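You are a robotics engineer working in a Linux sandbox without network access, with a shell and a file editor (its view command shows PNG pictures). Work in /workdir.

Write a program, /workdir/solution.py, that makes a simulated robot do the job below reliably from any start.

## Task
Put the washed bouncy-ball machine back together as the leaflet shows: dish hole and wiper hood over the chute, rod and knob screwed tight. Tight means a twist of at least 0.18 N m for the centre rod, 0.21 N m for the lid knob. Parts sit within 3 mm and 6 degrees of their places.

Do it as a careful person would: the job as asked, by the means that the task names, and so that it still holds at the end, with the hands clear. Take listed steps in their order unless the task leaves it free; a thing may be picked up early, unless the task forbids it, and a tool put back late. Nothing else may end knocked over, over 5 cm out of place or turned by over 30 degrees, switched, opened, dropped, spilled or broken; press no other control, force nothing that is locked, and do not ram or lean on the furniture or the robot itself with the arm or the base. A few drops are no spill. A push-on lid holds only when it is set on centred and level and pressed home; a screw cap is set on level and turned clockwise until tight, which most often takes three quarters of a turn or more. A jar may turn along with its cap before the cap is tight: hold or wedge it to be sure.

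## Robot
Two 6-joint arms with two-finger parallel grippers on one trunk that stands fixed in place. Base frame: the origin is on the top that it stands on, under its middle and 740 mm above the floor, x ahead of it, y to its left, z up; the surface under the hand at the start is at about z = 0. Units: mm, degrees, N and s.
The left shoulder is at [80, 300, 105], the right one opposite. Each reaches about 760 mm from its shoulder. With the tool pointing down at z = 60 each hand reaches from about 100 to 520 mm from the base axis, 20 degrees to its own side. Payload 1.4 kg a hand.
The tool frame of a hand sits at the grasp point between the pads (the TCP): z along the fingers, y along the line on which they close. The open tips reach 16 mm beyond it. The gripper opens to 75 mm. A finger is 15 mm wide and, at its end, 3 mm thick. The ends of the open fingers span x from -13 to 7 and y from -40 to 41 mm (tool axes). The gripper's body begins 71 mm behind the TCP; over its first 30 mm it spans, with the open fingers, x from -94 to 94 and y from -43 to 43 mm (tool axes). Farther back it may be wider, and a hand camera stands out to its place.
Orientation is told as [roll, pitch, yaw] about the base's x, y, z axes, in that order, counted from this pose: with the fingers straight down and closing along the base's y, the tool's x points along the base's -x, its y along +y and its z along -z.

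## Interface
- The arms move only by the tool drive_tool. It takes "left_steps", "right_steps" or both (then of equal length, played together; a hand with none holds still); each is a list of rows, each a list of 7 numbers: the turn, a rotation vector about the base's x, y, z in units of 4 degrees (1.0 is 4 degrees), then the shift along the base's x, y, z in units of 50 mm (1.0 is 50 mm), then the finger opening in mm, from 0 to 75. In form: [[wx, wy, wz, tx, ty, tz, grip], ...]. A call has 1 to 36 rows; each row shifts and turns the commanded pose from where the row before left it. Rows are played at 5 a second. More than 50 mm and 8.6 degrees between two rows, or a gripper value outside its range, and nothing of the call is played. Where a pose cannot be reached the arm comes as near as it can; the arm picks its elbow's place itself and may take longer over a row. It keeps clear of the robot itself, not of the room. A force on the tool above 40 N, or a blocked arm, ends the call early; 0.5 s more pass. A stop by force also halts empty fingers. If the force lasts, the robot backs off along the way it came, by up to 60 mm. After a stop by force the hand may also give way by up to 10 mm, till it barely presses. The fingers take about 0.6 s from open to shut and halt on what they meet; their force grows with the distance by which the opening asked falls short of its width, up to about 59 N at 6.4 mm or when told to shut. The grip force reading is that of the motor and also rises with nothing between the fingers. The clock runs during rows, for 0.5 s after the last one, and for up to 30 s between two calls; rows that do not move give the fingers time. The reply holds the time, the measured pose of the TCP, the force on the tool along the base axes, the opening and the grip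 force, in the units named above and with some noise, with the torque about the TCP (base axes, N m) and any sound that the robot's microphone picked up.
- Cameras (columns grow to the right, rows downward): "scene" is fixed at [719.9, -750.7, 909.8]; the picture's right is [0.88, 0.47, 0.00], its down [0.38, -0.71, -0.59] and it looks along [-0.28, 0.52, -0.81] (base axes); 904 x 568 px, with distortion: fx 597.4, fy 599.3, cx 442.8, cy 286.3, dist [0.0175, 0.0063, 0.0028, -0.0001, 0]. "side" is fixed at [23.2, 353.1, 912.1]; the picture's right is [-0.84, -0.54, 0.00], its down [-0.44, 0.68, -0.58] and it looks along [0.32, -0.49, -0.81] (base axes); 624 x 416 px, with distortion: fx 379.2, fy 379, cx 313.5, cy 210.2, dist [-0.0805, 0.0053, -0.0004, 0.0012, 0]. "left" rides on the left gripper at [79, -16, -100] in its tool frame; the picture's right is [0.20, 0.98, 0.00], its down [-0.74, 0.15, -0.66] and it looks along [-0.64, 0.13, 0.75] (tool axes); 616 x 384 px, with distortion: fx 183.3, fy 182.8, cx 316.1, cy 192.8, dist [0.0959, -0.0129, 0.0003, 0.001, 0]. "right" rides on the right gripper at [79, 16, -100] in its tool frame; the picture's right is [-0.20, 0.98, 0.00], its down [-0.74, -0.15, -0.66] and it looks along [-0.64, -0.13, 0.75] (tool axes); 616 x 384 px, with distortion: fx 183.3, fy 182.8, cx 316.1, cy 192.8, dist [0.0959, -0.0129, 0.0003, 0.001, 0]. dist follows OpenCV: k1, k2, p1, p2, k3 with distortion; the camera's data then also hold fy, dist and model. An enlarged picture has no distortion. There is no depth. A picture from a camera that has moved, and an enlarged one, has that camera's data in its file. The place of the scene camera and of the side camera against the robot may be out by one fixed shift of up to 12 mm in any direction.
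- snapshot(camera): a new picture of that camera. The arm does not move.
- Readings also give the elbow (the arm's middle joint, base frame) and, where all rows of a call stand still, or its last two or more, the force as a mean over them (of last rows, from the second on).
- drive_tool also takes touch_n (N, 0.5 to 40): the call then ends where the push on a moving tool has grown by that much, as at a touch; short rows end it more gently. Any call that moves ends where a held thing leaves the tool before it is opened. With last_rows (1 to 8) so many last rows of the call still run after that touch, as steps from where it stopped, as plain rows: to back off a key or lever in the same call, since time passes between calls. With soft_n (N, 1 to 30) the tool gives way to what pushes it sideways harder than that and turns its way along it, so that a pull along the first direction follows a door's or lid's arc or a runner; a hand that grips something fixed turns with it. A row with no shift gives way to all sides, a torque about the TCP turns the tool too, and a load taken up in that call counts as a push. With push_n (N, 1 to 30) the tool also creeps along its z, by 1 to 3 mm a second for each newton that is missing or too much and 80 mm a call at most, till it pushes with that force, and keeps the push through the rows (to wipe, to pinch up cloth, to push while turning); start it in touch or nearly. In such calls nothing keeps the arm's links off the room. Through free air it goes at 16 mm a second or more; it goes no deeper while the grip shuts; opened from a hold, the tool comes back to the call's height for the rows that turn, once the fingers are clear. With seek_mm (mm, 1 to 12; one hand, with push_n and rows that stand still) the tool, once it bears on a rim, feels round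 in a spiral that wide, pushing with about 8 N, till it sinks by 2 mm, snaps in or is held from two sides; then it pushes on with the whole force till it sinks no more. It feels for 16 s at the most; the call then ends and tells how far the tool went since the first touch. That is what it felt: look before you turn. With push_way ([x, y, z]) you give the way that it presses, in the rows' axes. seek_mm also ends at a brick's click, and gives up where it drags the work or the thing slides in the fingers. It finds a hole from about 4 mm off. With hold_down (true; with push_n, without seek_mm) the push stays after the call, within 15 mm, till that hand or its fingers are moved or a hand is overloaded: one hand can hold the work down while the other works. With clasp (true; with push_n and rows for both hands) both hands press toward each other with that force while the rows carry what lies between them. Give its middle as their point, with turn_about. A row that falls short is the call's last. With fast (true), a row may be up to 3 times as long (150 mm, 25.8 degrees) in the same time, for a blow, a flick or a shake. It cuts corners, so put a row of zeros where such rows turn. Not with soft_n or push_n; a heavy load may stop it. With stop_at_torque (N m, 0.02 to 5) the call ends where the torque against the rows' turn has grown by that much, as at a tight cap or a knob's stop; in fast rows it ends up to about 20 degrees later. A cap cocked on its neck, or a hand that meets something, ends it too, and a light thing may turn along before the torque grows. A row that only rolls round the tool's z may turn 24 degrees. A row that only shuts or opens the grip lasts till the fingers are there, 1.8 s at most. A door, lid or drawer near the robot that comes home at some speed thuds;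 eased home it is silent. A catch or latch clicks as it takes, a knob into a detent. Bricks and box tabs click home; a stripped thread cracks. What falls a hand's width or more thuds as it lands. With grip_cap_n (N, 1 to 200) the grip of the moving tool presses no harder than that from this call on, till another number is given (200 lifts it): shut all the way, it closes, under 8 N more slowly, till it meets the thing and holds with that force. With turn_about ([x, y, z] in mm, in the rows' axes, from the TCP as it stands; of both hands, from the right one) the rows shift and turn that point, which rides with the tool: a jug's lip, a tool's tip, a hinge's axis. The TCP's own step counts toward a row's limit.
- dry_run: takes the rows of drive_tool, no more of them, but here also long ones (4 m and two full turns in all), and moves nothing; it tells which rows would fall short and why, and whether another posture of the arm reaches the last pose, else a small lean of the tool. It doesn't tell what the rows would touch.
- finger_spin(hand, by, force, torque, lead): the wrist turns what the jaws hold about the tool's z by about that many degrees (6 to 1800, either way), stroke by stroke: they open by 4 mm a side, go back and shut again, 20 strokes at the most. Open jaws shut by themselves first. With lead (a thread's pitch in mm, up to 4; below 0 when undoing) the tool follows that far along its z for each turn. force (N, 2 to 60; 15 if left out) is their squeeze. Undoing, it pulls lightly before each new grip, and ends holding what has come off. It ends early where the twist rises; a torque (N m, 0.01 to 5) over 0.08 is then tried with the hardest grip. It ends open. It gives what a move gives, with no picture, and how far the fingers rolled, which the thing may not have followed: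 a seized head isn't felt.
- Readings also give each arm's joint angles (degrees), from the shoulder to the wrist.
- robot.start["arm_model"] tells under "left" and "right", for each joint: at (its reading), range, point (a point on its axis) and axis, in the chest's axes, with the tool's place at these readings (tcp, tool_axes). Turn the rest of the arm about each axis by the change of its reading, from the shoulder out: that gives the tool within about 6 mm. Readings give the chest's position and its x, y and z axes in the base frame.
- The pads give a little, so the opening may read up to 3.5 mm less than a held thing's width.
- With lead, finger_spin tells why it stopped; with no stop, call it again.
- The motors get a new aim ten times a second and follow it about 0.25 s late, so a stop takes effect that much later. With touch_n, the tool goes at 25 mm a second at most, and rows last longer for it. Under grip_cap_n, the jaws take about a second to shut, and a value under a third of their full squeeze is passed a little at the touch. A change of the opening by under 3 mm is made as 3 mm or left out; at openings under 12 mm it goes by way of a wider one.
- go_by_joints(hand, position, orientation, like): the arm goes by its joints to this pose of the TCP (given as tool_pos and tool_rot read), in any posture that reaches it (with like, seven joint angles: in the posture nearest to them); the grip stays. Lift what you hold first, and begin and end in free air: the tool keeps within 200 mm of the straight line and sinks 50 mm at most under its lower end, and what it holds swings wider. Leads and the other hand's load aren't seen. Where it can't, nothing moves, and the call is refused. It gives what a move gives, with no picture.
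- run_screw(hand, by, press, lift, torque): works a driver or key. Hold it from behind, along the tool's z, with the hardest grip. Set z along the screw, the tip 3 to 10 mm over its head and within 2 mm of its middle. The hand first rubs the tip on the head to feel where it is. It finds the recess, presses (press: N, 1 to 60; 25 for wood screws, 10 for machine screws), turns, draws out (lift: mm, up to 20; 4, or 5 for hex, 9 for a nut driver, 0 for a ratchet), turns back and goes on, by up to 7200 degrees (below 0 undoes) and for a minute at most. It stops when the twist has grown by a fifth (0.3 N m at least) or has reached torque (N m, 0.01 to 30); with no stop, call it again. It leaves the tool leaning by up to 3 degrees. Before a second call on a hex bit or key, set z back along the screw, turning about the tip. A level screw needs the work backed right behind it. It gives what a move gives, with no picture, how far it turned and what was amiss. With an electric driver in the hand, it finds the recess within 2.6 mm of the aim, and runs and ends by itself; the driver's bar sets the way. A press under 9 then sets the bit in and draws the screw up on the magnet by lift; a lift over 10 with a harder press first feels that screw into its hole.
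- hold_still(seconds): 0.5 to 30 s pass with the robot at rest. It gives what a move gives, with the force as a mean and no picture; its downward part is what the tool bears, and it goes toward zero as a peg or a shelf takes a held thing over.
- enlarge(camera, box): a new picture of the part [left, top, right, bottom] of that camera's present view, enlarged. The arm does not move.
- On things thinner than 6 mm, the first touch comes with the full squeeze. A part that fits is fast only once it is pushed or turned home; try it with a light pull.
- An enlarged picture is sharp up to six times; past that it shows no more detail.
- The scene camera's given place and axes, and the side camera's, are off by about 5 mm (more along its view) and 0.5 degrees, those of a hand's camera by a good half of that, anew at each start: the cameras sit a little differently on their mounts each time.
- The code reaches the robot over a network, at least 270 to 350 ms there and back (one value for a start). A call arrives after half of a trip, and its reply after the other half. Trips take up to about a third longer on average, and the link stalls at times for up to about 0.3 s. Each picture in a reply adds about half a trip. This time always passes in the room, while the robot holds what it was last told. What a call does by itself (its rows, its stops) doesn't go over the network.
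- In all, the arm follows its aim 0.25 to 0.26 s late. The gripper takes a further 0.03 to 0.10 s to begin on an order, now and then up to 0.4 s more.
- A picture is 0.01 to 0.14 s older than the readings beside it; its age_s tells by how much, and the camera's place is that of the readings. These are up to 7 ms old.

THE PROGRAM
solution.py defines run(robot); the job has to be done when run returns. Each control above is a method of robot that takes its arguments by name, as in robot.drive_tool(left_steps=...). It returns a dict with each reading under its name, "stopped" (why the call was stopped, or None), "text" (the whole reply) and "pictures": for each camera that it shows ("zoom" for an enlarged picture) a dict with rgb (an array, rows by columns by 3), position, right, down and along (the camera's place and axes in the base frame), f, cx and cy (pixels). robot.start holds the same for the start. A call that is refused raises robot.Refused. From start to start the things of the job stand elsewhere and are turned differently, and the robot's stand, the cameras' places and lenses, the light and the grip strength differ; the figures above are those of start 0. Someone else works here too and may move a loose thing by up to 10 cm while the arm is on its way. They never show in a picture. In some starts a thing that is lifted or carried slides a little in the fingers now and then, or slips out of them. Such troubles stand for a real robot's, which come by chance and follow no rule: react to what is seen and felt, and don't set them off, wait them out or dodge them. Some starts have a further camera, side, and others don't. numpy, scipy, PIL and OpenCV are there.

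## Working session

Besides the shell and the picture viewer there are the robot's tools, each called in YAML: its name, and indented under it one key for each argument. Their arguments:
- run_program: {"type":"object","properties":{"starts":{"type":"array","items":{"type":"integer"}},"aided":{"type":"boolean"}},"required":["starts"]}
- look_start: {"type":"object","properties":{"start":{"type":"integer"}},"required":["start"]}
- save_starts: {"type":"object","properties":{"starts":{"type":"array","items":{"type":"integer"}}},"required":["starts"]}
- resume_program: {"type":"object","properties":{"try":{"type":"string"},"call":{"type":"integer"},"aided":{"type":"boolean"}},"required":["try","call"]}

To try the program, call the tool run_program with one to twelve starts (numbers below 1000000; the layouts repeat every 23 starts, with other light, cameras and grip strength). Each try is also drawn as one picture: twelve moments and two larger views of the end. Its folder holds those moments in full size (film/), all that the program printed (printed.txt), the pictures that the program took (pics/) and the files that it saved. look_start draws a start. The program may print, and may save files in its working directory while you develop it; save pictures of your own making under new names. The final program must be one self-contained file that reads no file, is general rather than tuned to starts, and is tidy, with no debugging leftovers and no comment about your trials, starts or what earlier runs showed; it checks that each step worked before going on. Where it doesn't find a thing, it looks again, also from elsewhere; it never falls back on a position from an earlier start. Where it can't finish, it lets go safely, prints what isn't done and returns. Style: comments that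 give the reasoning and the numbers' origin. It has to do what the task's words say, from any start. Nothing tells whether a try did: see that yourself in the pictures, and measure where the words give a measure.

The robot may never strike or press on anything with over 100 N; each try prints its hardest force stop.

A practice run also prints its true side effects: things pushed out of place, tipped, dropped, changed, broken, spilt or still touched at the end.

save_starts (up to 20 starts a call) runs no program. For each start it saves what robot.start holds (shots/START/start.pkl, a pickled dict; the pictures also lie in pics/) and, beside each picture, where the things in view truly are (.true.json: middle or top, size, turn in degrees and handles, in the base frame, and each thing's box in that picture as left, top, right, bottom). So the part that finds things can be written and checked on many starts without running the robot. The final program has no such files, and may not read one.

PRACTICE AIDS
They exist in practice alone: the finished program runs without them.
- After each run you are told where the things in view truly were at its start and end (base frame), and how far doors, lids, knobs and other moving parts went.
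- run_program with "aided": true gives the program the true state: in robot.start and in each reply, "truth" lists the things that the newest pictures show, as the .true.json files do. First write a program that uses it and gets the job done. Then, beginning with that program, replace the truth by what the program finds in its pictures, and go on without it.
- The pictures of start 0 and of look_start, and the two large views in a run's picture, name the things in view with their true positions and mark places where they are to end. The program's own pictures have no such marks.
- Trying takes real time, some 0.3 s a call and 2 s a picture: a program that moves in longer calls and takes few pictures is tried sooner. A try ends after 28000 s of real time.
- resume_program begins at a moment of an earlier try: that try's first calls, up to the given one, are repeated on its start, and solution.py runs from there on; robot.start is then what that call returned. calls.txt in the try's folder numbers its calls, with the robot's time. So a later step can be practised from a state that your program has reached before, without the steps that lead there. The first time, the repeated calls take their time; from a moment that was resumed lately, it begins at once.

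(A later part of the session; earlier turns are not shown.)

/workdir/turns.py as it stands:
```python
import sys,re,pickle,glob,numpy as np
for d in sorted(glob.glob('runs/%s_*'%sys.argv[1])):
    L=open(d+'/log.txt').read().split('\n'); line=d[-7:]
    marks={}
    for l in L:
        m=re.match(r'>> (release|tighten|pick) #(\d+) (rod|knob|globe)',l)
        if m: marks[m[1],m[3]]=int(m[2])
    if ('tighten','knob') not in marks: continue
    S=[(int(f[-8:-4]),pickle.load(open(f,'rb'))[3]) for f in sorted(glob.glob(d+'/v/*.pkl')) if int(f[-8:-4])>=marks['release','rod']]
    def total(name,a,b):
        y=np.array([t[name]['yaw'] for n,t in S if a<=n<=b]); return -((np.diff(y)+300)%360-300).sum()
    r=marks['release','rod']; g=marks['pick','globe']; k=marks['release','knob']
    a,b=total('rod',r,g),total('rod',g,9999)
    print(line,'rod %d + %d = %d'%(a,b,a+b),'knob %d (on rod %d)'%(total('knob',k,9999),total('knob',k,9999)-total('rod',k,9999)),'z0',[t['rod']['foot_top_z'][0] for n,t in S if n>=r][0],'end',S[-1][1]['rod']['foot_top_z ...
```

run_program:
  starts: [115,116,117,118,119,120,121,122,123,124,125,126]
  aided: false

```text
start 115: the program ran to its end; ended at 2899 s after 1151 calls; force stops 0; side effects: none; picture: runs/026_start115/film.png
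truly, at the start (base frame, mm): machine foot middle [286.0, -188.0, 82.0], turned -118.0 degrees; coin cup middle [470.0, -169.0, 18.0], turned 143.0 degrees; ball chute middle [107.0, 50.0, 17.0], turned 13.0 degrees; machine body middle [481.0, 120.0, 50.0], turned 76.0 degrees; coin mechanism middle [367.0, -2.0, 27.0], turned 115.0 degrees; hopper dish middle [238.0, 179.0, 19.0], turned 71.0 degrees; pocket wheel middle [403.0, -331.0, 12.0], turned -37.0 degrees; wiper plate middle [510.0, -249.0, 12.0], turned -28.0 degrees; clear globe middle [682.0, -430.0, 50.0], turned -133.0 degrees; machine lid middle [516.0, -527.0, 16.0], turned -61.0 degrees; centre rod middle [643.0, -337.0, 58.0], turned -29.0 degrees; lid knob middle [579.0, -350.0, 10.0], turned -34.0 degrees; sealed jar of bouncy balls middle [346.0, 389.0, 61.0], turned -45.0 degrees
truly, at the end (base frame, mm): machine foot middle [341.0, -124.0, 82.0], turned -120.0 degrees; coin cup middle [373.0, -142.0, 30.0], turned 60.0 degrees; ball chute middle [308.0, -105.0, 29.0], turned -119.0 degrees; machine body middle [348.0, -128.0, 62.0], turned -119.0 degrees; coin mechanism middle [300.0, -100.0, 83.0], turned -120.0 degrees; hopper dish middle [348.0, -128.0, 124.0], turned -119.0 degrees; pocket wheel middle [348.0, -128.0, 128.0], turned -120.0 degrees; wiper plate middle [344.0, -125.0, 142.0], turned -124.0 degrees; clear globe middle [348.0, -129.0, 181.0], turned -97.0 degrees; machine lid middle [349.0, -128.0, 240.0], turned 48.0 degrees; centre rod middle [348.0, -128.0, 211.0], turned -173.0 degrees; lid knob middle [348.0, -128.0, 265.0], turned 59.0 degrees; sealed jar of bouncy balls middle [346.0, 389.0, 61.0], turned -45.0 degrees
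The rod holds a twist of 0.49 N m.
The knob holds a twist of 0.39 N m.
The machine is together, with rod and knob tight.

start 116: the program ran to its end; ended at 2647 s after 1053 calls; force stops 0; side effects: none; picture: runs/026_start116/film.png
truly, at the start (base frame, mm): machine foot middle [183.0, -46.0, 82.0], turned 152.0 degrees; coin cup middle [181.0, 278.0, 18.0], turned 7.0 degrees; ball chute middle [509.0, 77.0, 17.0], turned -22.0 degrees; machine body middle [602.0, 251.0, 50.0], turned 30.0 degrees; coin mechanism middle [375.0, 246.0, 27.0], turned 105.0 degrees; hopper dish middle [177.0, 418.0, 19.0], turned 88.0 degrees; pocket wheel middle [230.0, 140.0, 12.0], turned 91.0 degrees; wiper plate middle [385.0, -3.0, 12.0], turned 74.0 degrees; clear globe middle [427.0, -248.0, 50.0], turned -89.0 degrees; machine lid middle [243.0, -312.0, 16.0], turned -109.0 degrees; centre rod middle [365.0, -146.0, 58.0], turned -106.0 degrees; lid knob middle [356.0, 106.0, 10.0], turned 135.0 degrees; ball machine leaflet middle [656.0, -199.0, 133.0], turned -88.0 degrees; sealed jar of bouncy balls middle [670.0, 480.0, 61.0], turned -90.0 degrees
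truly, at the end (base frame, mm): machine foot middle [243.0, -53.0, 82.0], turned 29.0 degrees; coin cup middle [225.0, -21.0, 30.0], turned 29.0 degrees; ball chute middle [261.0, -86.0, 29.0], turned 29.0 degrees; machine body middle [239.0, -46.0, 62.0], turned 29.0 degrees; coin mechanism middle [266.0, -94.0, 83.0], turned 29.0 degrees; hopper dish middle [240.0, -46.0, 124.0], turned 29.0 degrees; pocket wheel middle [240.0, -46.0, 128.0], turned 29.0 degrees; clear globe middle [240.0, -46.0, 181.0], turned -2.0 degrees; machine lid middle [239.0, -46.0, 240.0], turned 5.0 degrees; centre rod middle [239.0, -46.0, 211.0], turned 66.0 degrees; lid knob middle [239.0, -46.0, 265.0], turned 96.0 degrees
The rod holds a twist of 0.49 N m.
The knob holds a twist of 0.36 N m.
The machine is together, with rod and knob tight.

start 117: the program ran to its end; ended at 3016 s after 1201 calls; force stops 1, the hardest at 40 N; side effects: none; picture: runs/026_start117/film.png
truly, at the start (base frame, mm): machine foot middle [273.0, -15.0, 82.0], turned -87.0 degrees; coin cup middle [490.0, 99.0, 18.0], turned 145.0 degrees; ball chute middle [96.0, 38.0, 17.0], turned -170.0 degrees; machine body middle [453.0, -37.0, 50.0], turned 20.0 degrees; coin mechanism middle [325.0, 120.0, 27.0], turned -83.0 degrees; hopper dish middle [481.0, 304.0, 19.0], turned 138.0 degrees; pocket wheel middle [57.0, -135.0, 12.0], turned -100.0 degrees; wiper plate middle [289.0, -215.0, 12.0], turned 85.0 degrees; clear globe middle [468.0, -377.0, 50.0], turned -83.0 degrees; machine lid middle [247.0, -363.0, 16.0], turned -98.0 degrees; centre rod middle [516.0, -277.0, 58.0], turned -99.0 degrees; lid knob middle [327.0, -120.0, 10.0], turned -88.0 degrees;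 ball machine leaflet middle [658.0, -251.0, 133.0], turned -92.0 degrees; sealed jar of bouncy balls middle [670.0, 380.0, 61.0], turned -90.0 degrees
truly, at the end (base frame, mm): machine foot middle [273.0, -14.0, 82.0], turned -87.0 degrees; coin cup middle [311.0, -12.0, 30.0], turned 92.0 degrees; ball chute middle [236.0, -15.0, 29.0], turned -87.0 degrees; machine body middle [282.0, -13.0, 62.0], turned -87.0 degrees; coin mechanism middle [227.0, -16.0, 83.0], turned -87.0 degrees; hopper dish middle [282.0, -14.0, 124.0], turned -88.0 degrees; pocket wheel middle [281.0, -14.0, 128.0], turned 2.0 degrees; wiper plate middle [277.0, -14.0, 142.0], turned -91.0 degrees; clear globe middle [282.0, -14.0, 181.0], turned 27.0 degrees; machine lid middle [282.0, -14.0, 240.0], turned 40.0 degrees; centre rod middle [281.0, -14.0, 211.0], turned 147.0 degrees; lid knob middle [281.0, -14.0, 265.0], turned -156.0 degrees
The rod holds a twist of 0.47 N m.
The knob holds a twist of 0.33 N m.
The machine is together, with rod and knob tight.

start 118: the program ran to its end; ended at 3860 s after 1577 calls; force stops 0; side effects: none; picture: runs/026_start118/film.png
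truly, at the start (base frame, mm): machine foot middle [380.0, 84.0, 82.0], turned 90.0 degrees; coin cup middle [149.0, 33.0, 18.0], turned 16.0 degrees; ball chute middle [162.0, 136.0, 17.0], turned -118.0 degrees; machine body middle [363.0, 371.0, 50.0], turned -124.0 degrees; coin mechanism middle [194.0, 309.0, 27.0], turned -30.0 degrees; hopper dish middle [160.0, 440.0, 19.0], turned -162.0 degrees; pocket wheel middle [254.0, -79.0, 12.0], turned -68.0 degrees; wiper plate middle [400.0, -217.0, 12.0], turned -84.0 degrees; clear globe middle [435.0, -406.0, 50.0], turned -87.0 degrees; machine lid middle [247.0, -278.0, 16.0], turned -162.0 degrees; centre rod middle [487.0, -138.0, 58.0], turned -72.0 degrees; lid knob middle [409.0, -96.0, 10.0], turned 152.0 degrees; ball machine leaflet middle [653.0, -186.0, 133.0], turned -88.0 degrees; sealed jar of bouncy balls middle [670.0, 480.0, 61.0], turned -90.0 degrees
truly, at the end (base frame, mm): machine foot middle [379.0, 85.0, 82.0], turned 88.0 degrees; coin cup middle [342.0, 86.0, 30.0], turned -93.0 degrees; ball chute middle [416.0, 84.0, 29.0], turned 88.0 degrees; machine body middle [370.0, 85.0, 62.0], turned 88.0 degrees; coin mechanism middle [425.0, 84.0, 83.0], turned 88.0 degrees; hopper dish middle [371.0, 86.0, 124.0], turned 88.0 degrees; pocket wheel middle [371.0, 86.0, 128.0], turned 88.0 degrees; wiper plate middle [375.0, 85.0, 141.0], turned 91.0 degrees; clear globe middle [371.0, 86.0, 181.0], turned 66.0 degrees; machine lid middle [371.0, 86.0, 240.0], turned -140.0 degrees; centre rod middle [371.0, 85.0, 210.0], turned 7.0 degrees; lid knob middle [371.0, 85.0, 265.0], turned 23.0 degrees
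The rod holds a twist of 0.53 N m.
The knob holds a twist of 0.34 N m.
The machine is together, with rod and knob tight.

start 119: the program ran to its end; ended at 2338 s after 944 calls; force stops 0; side effects: none; picture: runs/026_start119/film.png
truly, at the start (base frame, mm): machine foot middle [378.0, -178.0, 82.0], turned -178.0 degrees; coin cup middle [256.0, -84.0, 18.0], turned -62.0 degrees; ball chute middle [534.0, -189.0, 17.0], turned 0.0 degrees; machine body middle [470.0, 186.0, 50.0], turned 134.0 degrees; coin mechanism middle [218.0, -179.0, 27.0], turned -145.0 degrees; hopper dish middle [249.0, 68.0, 19.0], turned -128.0 degrees; pocket wheel middle [272.0, -367.0, 12.0], turned 170.0 degrees; wiper plate middle [396.0, -343.0, 12.0], turned -94.0 degrees; clear globe middle [475.0, -574.0, 50.0], turned 168.0 degrees; machine lid middle [95.0, -511.0, 16.0], turned -44.0 degrees; centre rod middle [450.0, -469.0, 58.0], turned -107.0 degrees; lid knob middle [442.0, -27.0, 10.0], turned -139.0 degrees; sealed jar of bouncy balls middle [670.0, 180.0, 61.0], turned -90.0 degrees; ball machine leaflet middle [662.0, -523.0, 133.0], turned -91.0 degrees; red tape gun middle [229.0, 654.0, 29.0], turned 10.0 degrees
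truly, at the end (base frame, mm): machine foot middle [378.0, -178.0, 82.0], turned -179.0 degrees; coin cup middle [378.0, -215.0, 30.0], turned -177.0 degrees; ball chute middle [376.0, -140.0, 29.0], turned -178.0 degrees; machine body middle [378.0, -186.0, 62.0], turned -178.0 degrees; hopper dish middle [378.0, -186.0, 124.0], turned -178.0 degrees; pocket wheel middle [379.0, -185.0, 128.0], turned -179.0 degrees; wiper plate middle [378.0, -181.0, 142.0], turned 177.0 degrees; clear globe middle [378.0, -186.0, 181.0], turned -82.0 degrees; machine lid middle [378.0, -187.0, 240.0], turned -16.0 degrees; centre rod middle [378.0, -186.0, 211.0], turned 165.0 degrees; lid knob middle [378.0, -186.0, 265.0], turned -132.0 degrees; red tape gun middle [229.0, 654.0, 29.0], turned 10.0 degrees
The rod holds a twist of 0.42 N m.
The knob holds a twist of 0.36 N m.
The machine is together, with rod and knob tight.

start 120: the program ran to its end; ended at 2527 s after 970 calls; force stops 0; side effects: none; picture: runs/026_start120/film.png
truly, at the start (base frame, mm): machine foot middle [298.0, -83.0, 82.0], turned -179.0 degrees; coin cup middle [180.0, -179.0, 18.0], turned -22.0 degrees; ball chute middle [437.0, 145.0, 17.0], turned -107.0 degrees; machine body middle [601.0, -53.0, 50.0], turned -131.0 degrees; coin mechanism middle [449.0, -106.0, 27.0], turned -130.0 degrees; hopper dish middle [182.0, 123.0, 19.0], turned 180.0 degrees; pocket wheel middle [222.0, -358.0, 12.0], turned -154.0 degrees; wiper plate middle [441.0, -219.0, 12.0], turned 159.0 degrees; clear globe middle [333.0, -604.0, 50.0], turned -156.0 degrees; machine lid middle [83.0, -545.0, 16.0], turned 23.0 degrees; centre rod middle [482.0, -415.0, 58.0], turned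 -52.0 degrees; lid knob middle [505.0, -354.0, 10.0], turned 169.0 degrees; sealed jar of bouncy balls middle [670.0, 180.0, 61.0], turned -90.0 degrees; ball machine leaflet middle [657.0, -487.0, 133.0], turned -91.0 degrees; red tape gun middle [229.0, 654.0, 29.0], turned 10.0 degrees
truly, at the end (base frame, mm): machine foot middle [298.0, -82.0, 82.0], turned -180.0 degrees; ball chute middle [298.0, -45.0, 29.0], turned -180.0 degrees; machine body middle [297.0, -90.0, 62.0], turned -180.0 degrees; coin mechanism middle [297.0, -35.0, 83.0], turned -180.0 degrees; hopper dish middle [298.0, -90.0, 124.0], turned -180.0 degrees; pocket wheel middle [298.0, -91.0, 128.0], turned -180.0 degrees; wiper plate middle [298.0, -86.0, 142.0], turned 176.0 degrees; clear globe middle [298.0, -90.0, 181.0], turned -45.0 degrees; machine lid middle [297.0, -91.0, 240.0], turned 92.0 degrees; centre rod middle [298.0, -90.0, 211.0], turned -144.0 degrees; lid knob middle [298.0, -90.0, 265.0], turned -109.0 degrees; red tape gun middle [229.0, 654.0, 29.0], turned 10.0 degrees
The rod holds a twist of 0.51 N m.
The knob holds a twist of 0.36 N m.
The machine is together, with rod and knob tight.

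start 121: the program ran to its end; ended at 577 s after 242 calls; force stops 0; side effects: none; picture: runs/026_start121/film.png
truly, at the start (base frame, mm): machine foot middle [303.0, 58.0, 82.0], turned -87.0 degrees; coin cup middle [137.0, 122.0, 18.0], turned 174.0 degrees; ball chute middle [532.0, 310.0, 17.0], turned -105.0 degrees; machine body middle [306.0, 466.0, 50.0], turned -174.0 degrees; coin mechanism middle [514.0, -109.0, 27.0], turned -114.0 degrees; hopper dish middle [234.0, 300.0, 19.0], turned -179.0 degrees; pocket wheel middle [288.0, -110.0, 12.0], turned 57.0 degrees; wiper plate middle [420.0, -136.0, 12.0], turned -2.0 degrees; clear globe middle [429.0, -380.0, 50.0], turned 95.0 degrees; machine lid middle [255.0, -363.0, 16.0], turned -94.0 degrees; centre rod middle [391.0, -268.0, 58.0], turned -81.0 degrees; lid knob middle [438.0, 134.0, 10.0], turned -51.0 degrees; ball machine leaflet middle [654.0, -240.0, 133.0], turned -90.0 degrees; sealed jar of bouncy balls middle [670.0, 430.0, 61.0], turned -90.0 degrees
truly, at the end (base frame, mm): machine foot middle [303.0, 58.0, 82.0], turned -87.0 degrees; coin cup middle [340.0, 60.0, 30.0], turned -87.0 degrees; ball chute middle [265.0, 56.0, 29.0], turned -87.0 degrees; machine body middle [310.0, 58.0, 62.0], turned -86.0 degrees; hopper dish middle [234.0, 300.0, 19.0], turned -179.0 degrees; pocket wheel middle [288.0, -110.0, 12.0], turned 57.0 degrees; wiper plate middle [420.0, -136.0, 12.0], turned -2.0 degrees; clear globe middle [429.0, -380.0, 50.0], turned 95.0 degrees; machine lid middle [255.0, -363.0, 16.0], turned -94.0 degrees; centre rod middle [393.0, -269.0, 58.0], turned -81.0 degrees; lid knob middle [438.0, 134.0, 10.0], turned -51.0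 degrees
Stopped: no grasp reaches both the mechanism and its seat
Not done: mechanism, dish, wheel, wiper, rod, globe, lid, knob

start 122: the program ran to its end; ended at 2552 s after 1023 calls; force stops 0; side effects: none; picture: runs/026_start122/film.png
truly, at the start (base frame, mm): machine foot middle [305.0, 215.0, 82.0], turned -3.0 degrees; coin cup middle [366.0, 579.0, 18.0], turned 35.0 degrees; ball chute middle [342.0, 58.0, 17.0], turned 157.0 degrees; machine body middle [616.0, 289.0, 50.0], turned 179.0 degrees; coin mechanism middle [109.0, 149.0, 27.0], turned -77.0 degrees; hopper dish middle [289.0, 398.0, 19.0], turned 11.0 degrees; pocket wheel middle [151.0, 10.0, 12.0], turned 179.0 degrees; wiper plate middle [349.0, -75.0, 12.0], turned -12.0 degrees; clear globe middle [342.0, -262.0, 50.0], turned -22.0 degrees; machine lid middle [138.0, -164.0, 16.0], turned -176.0 degrees; centre rod middle [471.0, 21.0, 58.0], turned -65.0 degrees; lid knob middle [481.0, 72.0, 10.0], turned 104.0 degrees; ball machine leaflet middle [642.0, -107.0, 133.0], turned -93.0 degrees; sealed jar of bouncy balls middle [670.0, 580.0, 61.0], turned -90.0 degrees
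truly, at the end (base frame, mm): machine foot middle [328.0, 218.0, 82.0], turned -61.0 degrees; coin cup middle [361.0, 236.0, 30.0], turned 119.0 degrees; ball chute middle [295.0, 200.0, 29.0], turned -61.0 degrees; machine body middle [335.0, 222.0, 62.0], turned -60.0 degrees; coin mechanism middle [288.0, 195.0, 83.0], turned -60.0 degrees; hopper dish middle [336.0, 222.0, 124.0], turned -60.0 degrees; pocket wheel middle [336.0, 222.0, 128.0], turned -60.0 degrees; wiper plate middle [331.0, 220.0, 142.0], turned -66.0 degrees; clear globe middle [336.0, 222.0, 181.0], turned 26.0 degrees; machine lid middle [336.0, 222.0, 240.0], turned -100.0 degrees; centre rod middle [335.0, 222.0, 211.0], turned 131.0 degrees; lid knob middle [335.0, 222.0, 265.0], turned 108.0 degrees
The rod holds a twist of 0.54 N m.
The knob holds a twist of 0.24 N m.
The machine is together, with rod and knob tight.

start 123: the program ran to its end; ended at 2762 s after 1065 calls; force stops 0; side effects: none; picture: runs/026_start123/film.png
truly, at the start (base frame, mm): machine foot middle [300.0, -160.0, 82.0], turned 76.0 degrees; coin cup middle [155.0, -79.0, 18.0], turned 95.0 degrees; ball chute middle [547.0, -32.0, 17.0], turned -100.0 degrees; machine body middle [360.0, 65.0, 50.0], turned -133.0 degrees; coin mechanism middle [491.0, 142.0, 27.0], turned -71.0 degrees; hopper dish middle [157.0, 56.0, 19.0], turned 29.0 degrees; pocket wheel middle [317.0, -365.0, 12.0], turned 116.0 degrees; wiper plate middle [538.0, -137.0, 12.0], turned 109.0 degrees; clear globe middle [389.0, -597.0, 50.0], turned -167.0 degrees; machine lid middle [122.0, -500.0, 16.0], turned 86.0 degrees; centre rod middle [427.0, -387.0, 58.0], turned -106.0 degrees; lid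 knob middle [450.0, -164.0, 10.0], turned 2.0 degrees; ball machine leaflet middle [624.0, -399.0, 133.0], turned -90.0 degrees; sealed jar of bouncy balls middle [670.0, 280.0, 61.0], turned -90.0 degrees
truly, at the end (base frame, mm): machine foot middle [355.0, -96.0, 82.0], turned 73.0 degrees; coin cup middle [319.0, -86.0, 30.0], turned -107.0 degrees; ball chute middle [391.0, -107.0, 29.0], turned 74.0 degrees; machine body middle [347.0, -94.0, 62.0], turned 73.0 degrees; coin mechanism middle [399.0, -110.0, 83.0], turned 73.0 degrees; hopper dish middle [347.0, -94.0, 124.0], turned 73.0 degrees; pocket wheel middle [347.0, -94.0, 128.0], turned 73.0 degrees; wiper plate middle [351.0, -96.0, 142.0], turned 69.0 degrees; clear globe middle [347.0, -95.0, 181.0], turned -26.0 degrees; machine lid middle [347.0, -95.0, 240.0], turned 133.0 degrees; centre rod middle [347.0, -94.0, 211.0], turned 164.0 degrees; lid knob middle [347.0, -94.0, 265.0], turned -81.0 degrees
The rod holds a twist of 0.54 N m.
The knob holds a twist of 0.40 N m.
The machine is together, with rod and knob tight.

start 124: the program ran to its end; ended at 2740 s after 1097 calls; force stops 0; side effects: none; picture: runs/026_start124/film.png
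truly, at the start (base frame, mm): machine foot middle [311.0, 57.0, 82.0], turned -96.0 degrees; coin cup middle [250.0, 354.0, 18.0], turned 73.0 degrees; ball chute middle [210.0, 189.0, 17.0], turned -10.0 degrees; machine body middle [547.0, 163.0, 50.0], turned -147.0 degrees; coin mechanism middle [307.0, 217.0, 27.0], turned -136.0 degrees; hopper dish middle [469.0, 432.0, 19.0], turned -47.0 degrees; pocket wheel middle [113.0, -120.0, 12.0], turned 163.0 degrees; wiper plate middle [285.0, -95.0, 12.0], turned 90.0 degrees; clear globe middle [410.0, -247.0, 50.0], turned -5.0 degrees; machine lid middle [240.0, -322.0, 16.0], turned 96.0 degrees; centre rod middle [493.0, -126.0, 58.0], turned -73.0 degrees; lid knob middle [511.0, -177.0, 10.0], turned -72.0 degrees; ball machine leaflet middle [656.0, -186.0, 133.0], turned -93.0 degrees; sealed jar of bouncy balls middle [670.0, 480.0, 61.0], turned -90.0 degrees
truly, at the end (base frame, mm): machine foot middle [311.0, 57.0, 82.0], turned -97.0 degrees; coin cup middle [348.0, 53.0, 30.0], turned 83.0 degrees; ball chute middle [274.0, 62.0, 29.0], turned -97.0 degrees; machine body middle [320.0, 56.0, 62.0], turned -97.0 degrees; coin mechanism middle [264.0, 63.0, 83.0], turned -97.0 degrees; hopper dish middle [319.0, 56.0, 124.0], turned -96.0 degrees; pocket wheel middle [320.0, 57.0, 128.0], turned -96.0 degrees; wiper plate middle [315.0, 57.0, 142.0], turned -101.0 degrees; clear globe middle [319.0, 56.0, 181.0], turned -3.0 degrees; machine lid middle [320.0, 56.0, 240.0], turned 97.0 degrees; centre rod middle [319.0, 57.0, 211.0], turned 124.0 degrees; lid knob middle [319.0, 57.0, 265.0], turned -130.0 degrees
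The rod holds a twist of 0.56 N m.
The knob holds a twist of 0.39 N m.
The machine is together, with rod and knob tight.

start 125: the program ran to its end; ended at 2767 s after 1076 calls; force stops 0; side effects: none; picture: runs/026_start125/film.png
truly, at the start (base frame, mm): machine foot middle [308.0, -35.0, 82.0], turned -91.0 degrees; coin cup middle [128.0, -79.0, 18.0], turned 149.0 degrees; ball chute middle [187.0, 82.0, 17.0], turned 68.0 degrees; machine body middle [433.0, 383.0, 50.0], turned -151.0 degrees; coin mechanism middle [387.0, -160.0, 27.0], turned 29.0 degrees; hopper dish middle [256.0, 315.0, 19.0], turned 65.0 degrees; pocket wheel middle [200.0, -202.0, 12.0], turned 61.0 degrees; wiper plate middle [458.0, -57.0, 12.0], turned -101.0 degrees; clear globe middle [380.0, -345.0, 50.0], turned -97.0 degrees; machine lid middle [202.0, -371.0, 16.0], turned 152.0 degrees; centre rod middle [398.0, -229.0, 58.0], turned -90.0 degrees; lid knob middle [522.0, 52.0, 10.0], turned -74.0 degrees; ball machine leaflet middle [651.0, -257.0, 133.0], turned -87.0 degrees; sealed jar of bouncy balls middle [670.0, 380.0, 61.0], turned -90.0 degrees
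truly, at the end (base frame, mm): machine foot middle [308.0, -34.0, 82.0], turned -92.0 degrees; coin cup middle [345.0, -36.0, 30.0], turned 88.0 degrees; ball chute middle [270.0, -33.0, 29.0], turned -92.0 degrees; machine body middle [316.0, -35.0, 62.0], turned -92.0 degrees; coin mechanism middle [260.0, -34.0, 83.0], turned -91.0 degrees; hopper dish middle [316.0, -35.0, 124.0], turned -92.0 degrees; pocket wheel middle [316.0, -35.0, 128.0], turned -92.0 degrees; wiper plate middle [311.0, -34.0, 142.0], turned -96.0 degrees; clear globe middle [316.0, -35.0, 181.0], turned 15.0 degrees; machine lid middle [316.0, -35.0, 240.0], turned 154.0 degrees; centre rod middle [316.0, -35.0, 211.0], turned 114.0 degrees; lid knob middle [316.0, -35.0, 265.0], turned -46.0 degrees
The rod holds a twist of 0.47 N m.
The knob holds a twist of 0.32 N m.
The machine is together, with rod and knob tight.

start 126: the program ran to its end; ended at 2904 s after 1146 calls; force stops 0; side effects: none; picture: runs/026_start126/film.png
truly, at the start (base frame, mm): machine foot middle [312.0, -179.0, 82.0], turned 20.0 degrees; coin cup middle [139.0, -109.0, 18.0], turned 62.0 degrees; ball chute middle [336.0, 70.0, 17.0], turned 14.0 degrees; machine body middle [490.0, 75.0, 50.0], turned -130.0 degrees; coin mechanism middle [529.0, -101.0, 27.0], turned 2.0 degrees; hopper dish middle [154.0, 110.0, 19.0], turned 61.0 degrees; pocket wheel middle [258.0, -413.0, 12.0], turned -96.0 degrees; wiper plate middle [457.0, -612.0, 12.0], turned 83.0 degrees; clear globe middle [329.0, -643.0, 50.0], turned -6.0 degrees; machine lid middle [147.0, -572.0, 16.0], turned 88.0 degrees; centre rod middle [461.0, -492.0, 58.0], turned -110.0 degrees; lid knob middle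 [387.0, -356.0, 10.0], turned -178.0 degrees; sealed jar of bouncy balls middle [670.0, 180.0, 61.0], turned -90.0 degrees; ball machine leaflet middle [657.0, -502.0, 133.0], turned -90.0 degrees; red tape gun middle [229.0, 654.0, 29.0], turned 10.0 degrees
truly, at the end (base frame, mm): machine foot middle [312.0, -179.0, 82.0], turned 20.0 degrees; ball chute middle [324.0, -214.0, 29.0], turned 20.0 degrees; machine body middle [309.0, -172.0, 62.0], turned 20.0 degrees; coin mechanism middle [327.0, -224.0, 83.0], turned 20.0 degrees; hopper dish middle [309.0, -172.0, 124.0], turned 20.0 degrees; pocket wheel middle [309.0, -171.0, 128.0], turned 21.0 degrees; wiper plate middle [310.0, -176.0, 142.0], turned 15.0 degrees; clear globe middle [309.0, -171.0, 181.0], turned 115.0 degrees; machine lid middle [309.0, -171.0, 240.0], turned -146.0 degrees; centre rod middle [309.0, -171.0, 211.0], turned 158.0 degrees; lid knob middle [309.0, -171.0, 265.0], turned 156.0 degrees; red tape gun middle [229.0, 654.0, 29.0], turned 10.0 degrees
The rod holds a twist of 0.54 N m.
The knob holds a twist of 0.31 N m.
The machine is together, with rod and knob tight.
```

```bash
cd /workdir; python3 turns.py 026; for r in 115 116 117 118 119 120 121 122 123 124 125 126; do echo "-- $r"; grep "!! TROUBLE\|>> find\|>> fell" runs/026_start$r/log.txt | cut -c1-130; done
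```

```text
-- 115
>> find #83 right foot
!! TROUBLE in approach: Moved('foot')
-- 116
-- 117
!! TROUBLE in insert: Trouble('the left hand was stopped: stopped in row 12 (left hand): the force on the tool passed its limit at
!! TROUBLE in pick: Trouble('lost sight of the mechanism')
>> fell_in #274 left mechanism
>> find #274 left mechanism
!! TROUBLE in approach: Trouble('the left arm was stopped on its way: out of reach')
-- 118
!! TROUBLE in tighten: Trouble("the rod doesn't get tight")
-- 119
!! TROUBLE in approach: Moved('body')
-- 120
!! TROUBLE in approach: Moved('body')
-- 121
>> find #223 right mechanism
!! TROUBLE in approach: Moved('mechanism')
>> find #230 left mechanism
!! TROUBLE in approach: Moved('mechanism')
!! TROUBLE in next_leg: Stuck('no grasp reaches both the mechanism and its seat')
-- 122
-- 123
>> find #44 right foot
!! TROUBLE in approach: Moved('foot')
-- 124
!! TROUBLE in approach: Trouble('the right arm was stopped on its way: stopped in row 10 (right hand): the held thing left the too
>> fell_in #118 right chute
>> find #118 right chute
!! TROUBLE in pick: Trouble('the right hand was stopped: stopped in row 10 (right hand): the held thing left the tool; the command
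>> fell_in #235 right mechanism
>> find #235 right mechanism
!! TROUBLE in approach: Moved('wheel')
!! TROUBLE in pick: Trouble('lost sight of the knob')
>> fell_in #852 right knob
>> find #852 right knob
!! TROUBLE in pick: Trouble('lost sight of the knob')
!! TROUBLE in release: Trouble("out of the right arm's reach")
-- 125
!! TROUBLE in pick: Trouble('lost sight of the knob')
>> fell_in #836 left knob
>> find #836 left knob
-- 126
!! TROUBLE in insert: Trouble("the chute doesn't go in")
!! TROUBLE in pick: Trouble('the right hand was stopped: stopped in row 12 (right hand): the held thing left the tool; the command
>> fell_in #280 right mechanism
>> find #280 right mechanism
!! TROUBLE in approach: Moved('dish')Traceback (most recent call last):
  File "/workdir/turns.py", line 13, in <module>
    a,b=total('rod',r,g),total('rod',g,9999)
        ~~~~~^^^^^^^^^^^
  File "/workdir/turns.py", line 11, in total
    y=np.array([t[name]['yaw'] for n,t in S if a<=n<=b]); return -((np.diff(y)+300)%360-300).sum()
                ~^^^^^^
KeyError: 'rod'
```

```bash
cd /workdir; f=runs/026_start117/log.txt; a=$(grep -n "force on the tool passed" $f | head -1 | cut -d: -f1); grep "== LEG" $f | cut -c1-120 | head -12; sed -n "$((a-32)),$((a+16))p" $f | cut -c1-210
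```

```text
== LEG #42 cup left g 109 lean 36 low 22 w 27.8 cost 8.8 [276. 216. 120.] 53s
== LEG #75 cup left g 70 lean -30 low 24 w 56 cost 3.7 seat 1s
== LEG #100 cup left g 70 lean -30 low 24 w 56 cost 5.6 seat 2s
== LEG #133 chute left g 95 lean 36 low 6 w 64 cost 8.7 [384. 372. -30.] 1s
== LEG #161 chute left g 49 lean 36 low 21 w 38 cost 1.3 seat 0s
== LEG #217 body left g 42 lean 44 low 76 w 3.4 cost 1.3 seat 0s
== LEG #267 mechanism left g 32 lean 20 low 39 w 12.1 cost 0.5 seat 0s
== LEG #278 mechanism left g 33 lean 28 low 39 w 12.1 cost 0.8 seat 0s
== LEG #321 dish left g 0 lean 0 low 13 w 9.1 cost 5.5 [240. 204.   0.] 1s
== LEG #325 dish left g 1 lean 10 low 13 w 9.1 cost 5.4 [432. 264.   0.] 1s
== LEG #356 dish left g 87 lean 28 low 13 w 9.1 cost 1.2 seat 0s
== LEG #407 wheel left g 203 lean 36 low 14 w 28 cost 1.2 seat 0s
  #72 t221 driv l n4  [279.4, 212.2, 40.0] F [-0.4, 0.3, 1.0] M [0.01, 0.0, 0.04] w 27.0  
  #73 t223 driv l n3  [278.8, 212.2, 39.8] F [1.5, -0.9, 1.3] M [0.03, 0.01, 0.0] w 46.1  
  #74 t226 driv l n10  [277.1, 213.4, 76.5] F [-0.4, -1.0, -1.5] M [0.0, -0.03, 0.02] w 46.1  
 see #75 left 0.2s cup 0.84/570  
== state 0075 at call 75
>> next_leg #75
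<< next_leg <<run_path>.Leg object at 0x7fb03f58fbb0>
== LEG #75 cup left g 70 lean -30 low 24 w 56 cost 3.7 seat 1s
>> pick #75 cup
>> approach #75 left  cup
  #76 t230 driv l n8  [276.5, 213.8, 198.5] F [-3.3, -0.3, -5.7] M [0.01, -0.09, -0.04] w 74.0  
  #77 t237 driv l n32  [271.6, 202.6, 196.4] F [0.7, 0.4, 0.3] M [0.01, -0.04, 0.0] w 74.0  
 see #78 left 0.2s cup 0.84/212  
 see #79 left 0.3s  
  #80 t241 driv l n8  [271.2, 200.0, 77.6] F [0.5, -0.4, 0.9] M [-0.02, 0.04, 0.01] w 74.0  
 see #81 left 0.2s cup 0.85/212  
  #82 t245 driv l n10  [270.8, 202.2, 76.9] F [-0.5, -0.2, 0.5] M [-0.02, 0.03, 0.05] w 74.0  
 see #83 left 0.1s cup 0.83/212  
  #84 t248 driv l n11  [271.9, 204.8, 37.6] F [-1.0, -0.9, 0.2] M [0.01, 0.03, 0.02] w 74.0  
 see #85 left 0.2s cup 0.85/218  
  #86 t251 driv l n3  [272.6, 205.3, 37.3] F [0.2, 0.6, 0.3] M [-0.08, 0.02, 0.0] w 55.1  
  #87 t254 driv l n12  [273.5, 207.2, 75.4] F [0.2, -3.6, -0.9] M [-0.01, -0.05, 0.01] w 55.1  
 see #88 left 0.3s cup 0.79/206  
>> insert #88 cup
>> approach #88 left  foot
  #89 t259 driv l n15  [273.0, 208.1, 213.9] F [0.9, 0.0, -1.7] M [-0.01, 0.01, 0.02] w 55.1  
  #90 t263 driv l n15  [299.1, -11.4, 222.7] F [-0.1, 0.9, 0.0] M [0.01, -0.01, 0.06] w 55.1  
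 see #91 left 0.5s foot 0.68/315  
 see #92 left 0.2s  
  #93 t274 driv l n26  [301.4, -20.0, 95.8] F [-1.3, 2.0, 3.2] M [-0.13, 0.1, -0.11] w 55.1  
 see #94 left 0.6s cup 0.79/206 ; foot 0.73/117 
  #95 t277 driv l n5  [302.4, -19.1, 95.1] F [-1.5, 1.0, 6.8] M [0.08, 0.19, -0.02] w 55.1  
  #96 t280 driv l n13  [303.5, -19.6, 90.6] F [0.3, -3.3, -0.5] M [0.02, -0.05, 0.04] w 55.1 stopped in row 12 (left hand): the force on the tool passed its limit at 40 N (the readings are from after the stop);
     TEXT stops so far: 1, the hardest at 40 N | stopped in row 12 (left hand): the force on the tool passed its limit at 40 N (the readings are from after the stop); the commanded pose is now the measured one
!! TROUBLE in insert: Trouble('the left hand was stopped: stopped in row 12 (left hand): the force on the tool passed its limit at 40 N (the readings are from after the stop); the commanded pose is now the meas
>> recover #96 cup
  #97 t282 driv l n5  [302.3, -19.1, 91.7] F [-1.0, 0.4, -0.8] M [-0.03, -0.02, -0.01] w 55.1  
     TEXT stops so far: 1, the hardest at 40 N
  #98 t290 driv l n25  [302.2, -15.8, 233.2] F [0.4, 0.6, -1.1] M [0.04, -0.02, 0.01] w 55.1  
     TEXT stops so far: 1, the hardest at 40 N
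 see #99 left 0.7s cup 0.84/206  
 see #100 left 0.4s foot 0.71/303  
== state 0100 at call 100
>> next_leg #100
<< next_leg <<run_path>.Leg object at 0x7fb04170ef30>
== LEG #100 cup left g 70 lean -30 low 24 w 56 cost 5.6 seat 2s
>> insert #100 cup
>> approach #100 left  foot
  #101 t296 driv l n5  [298.3, -14.8, 237.8] F [0.5, -2.3, 1.4] M [0.02, 0.01, -0.04] w 55.1  
```

```bash
cd /workdir; wc -l src/*; ls
```

```text
    84 src/a_geo.py
    97 src/b_kin.py
   136 src/c_shape.py
   105 src/d_parts.py
   100 src/e_view.py
   246 src/f_fit.py
   192 src/g_room.py
   142 src/h_plan.py
   163 src/i_rig.py
   190 src/j_room.py
   269 src/jj_find.py
   536 src/k_job.py
  2260 total
armdata.py
armdata5844.pkl
armdata5845.pkl
armfit.pkl
armfit.py
armmodel.py
armmodel2.py
calib0.py
cams0.pkl
data0.py
dbg.py
dev.py
dims.json
dims.py
dims1.json
ed.py
findtest.py
fingerfit.py
mc.py
mk.py
mock.py
old
pics
plantest.py
prog_aided.py
prog_dry.py
prog_fr.py
prog_full.py
prog_head.py
prog_r.py
prog_screw.py
prog_x.py
pt.py
replay.py
runs
sheet.py
sheet2.py
shots
solution.py
src
st.py
start0
sv.py
tlog.py
truthinit.py
turns.py
view
```

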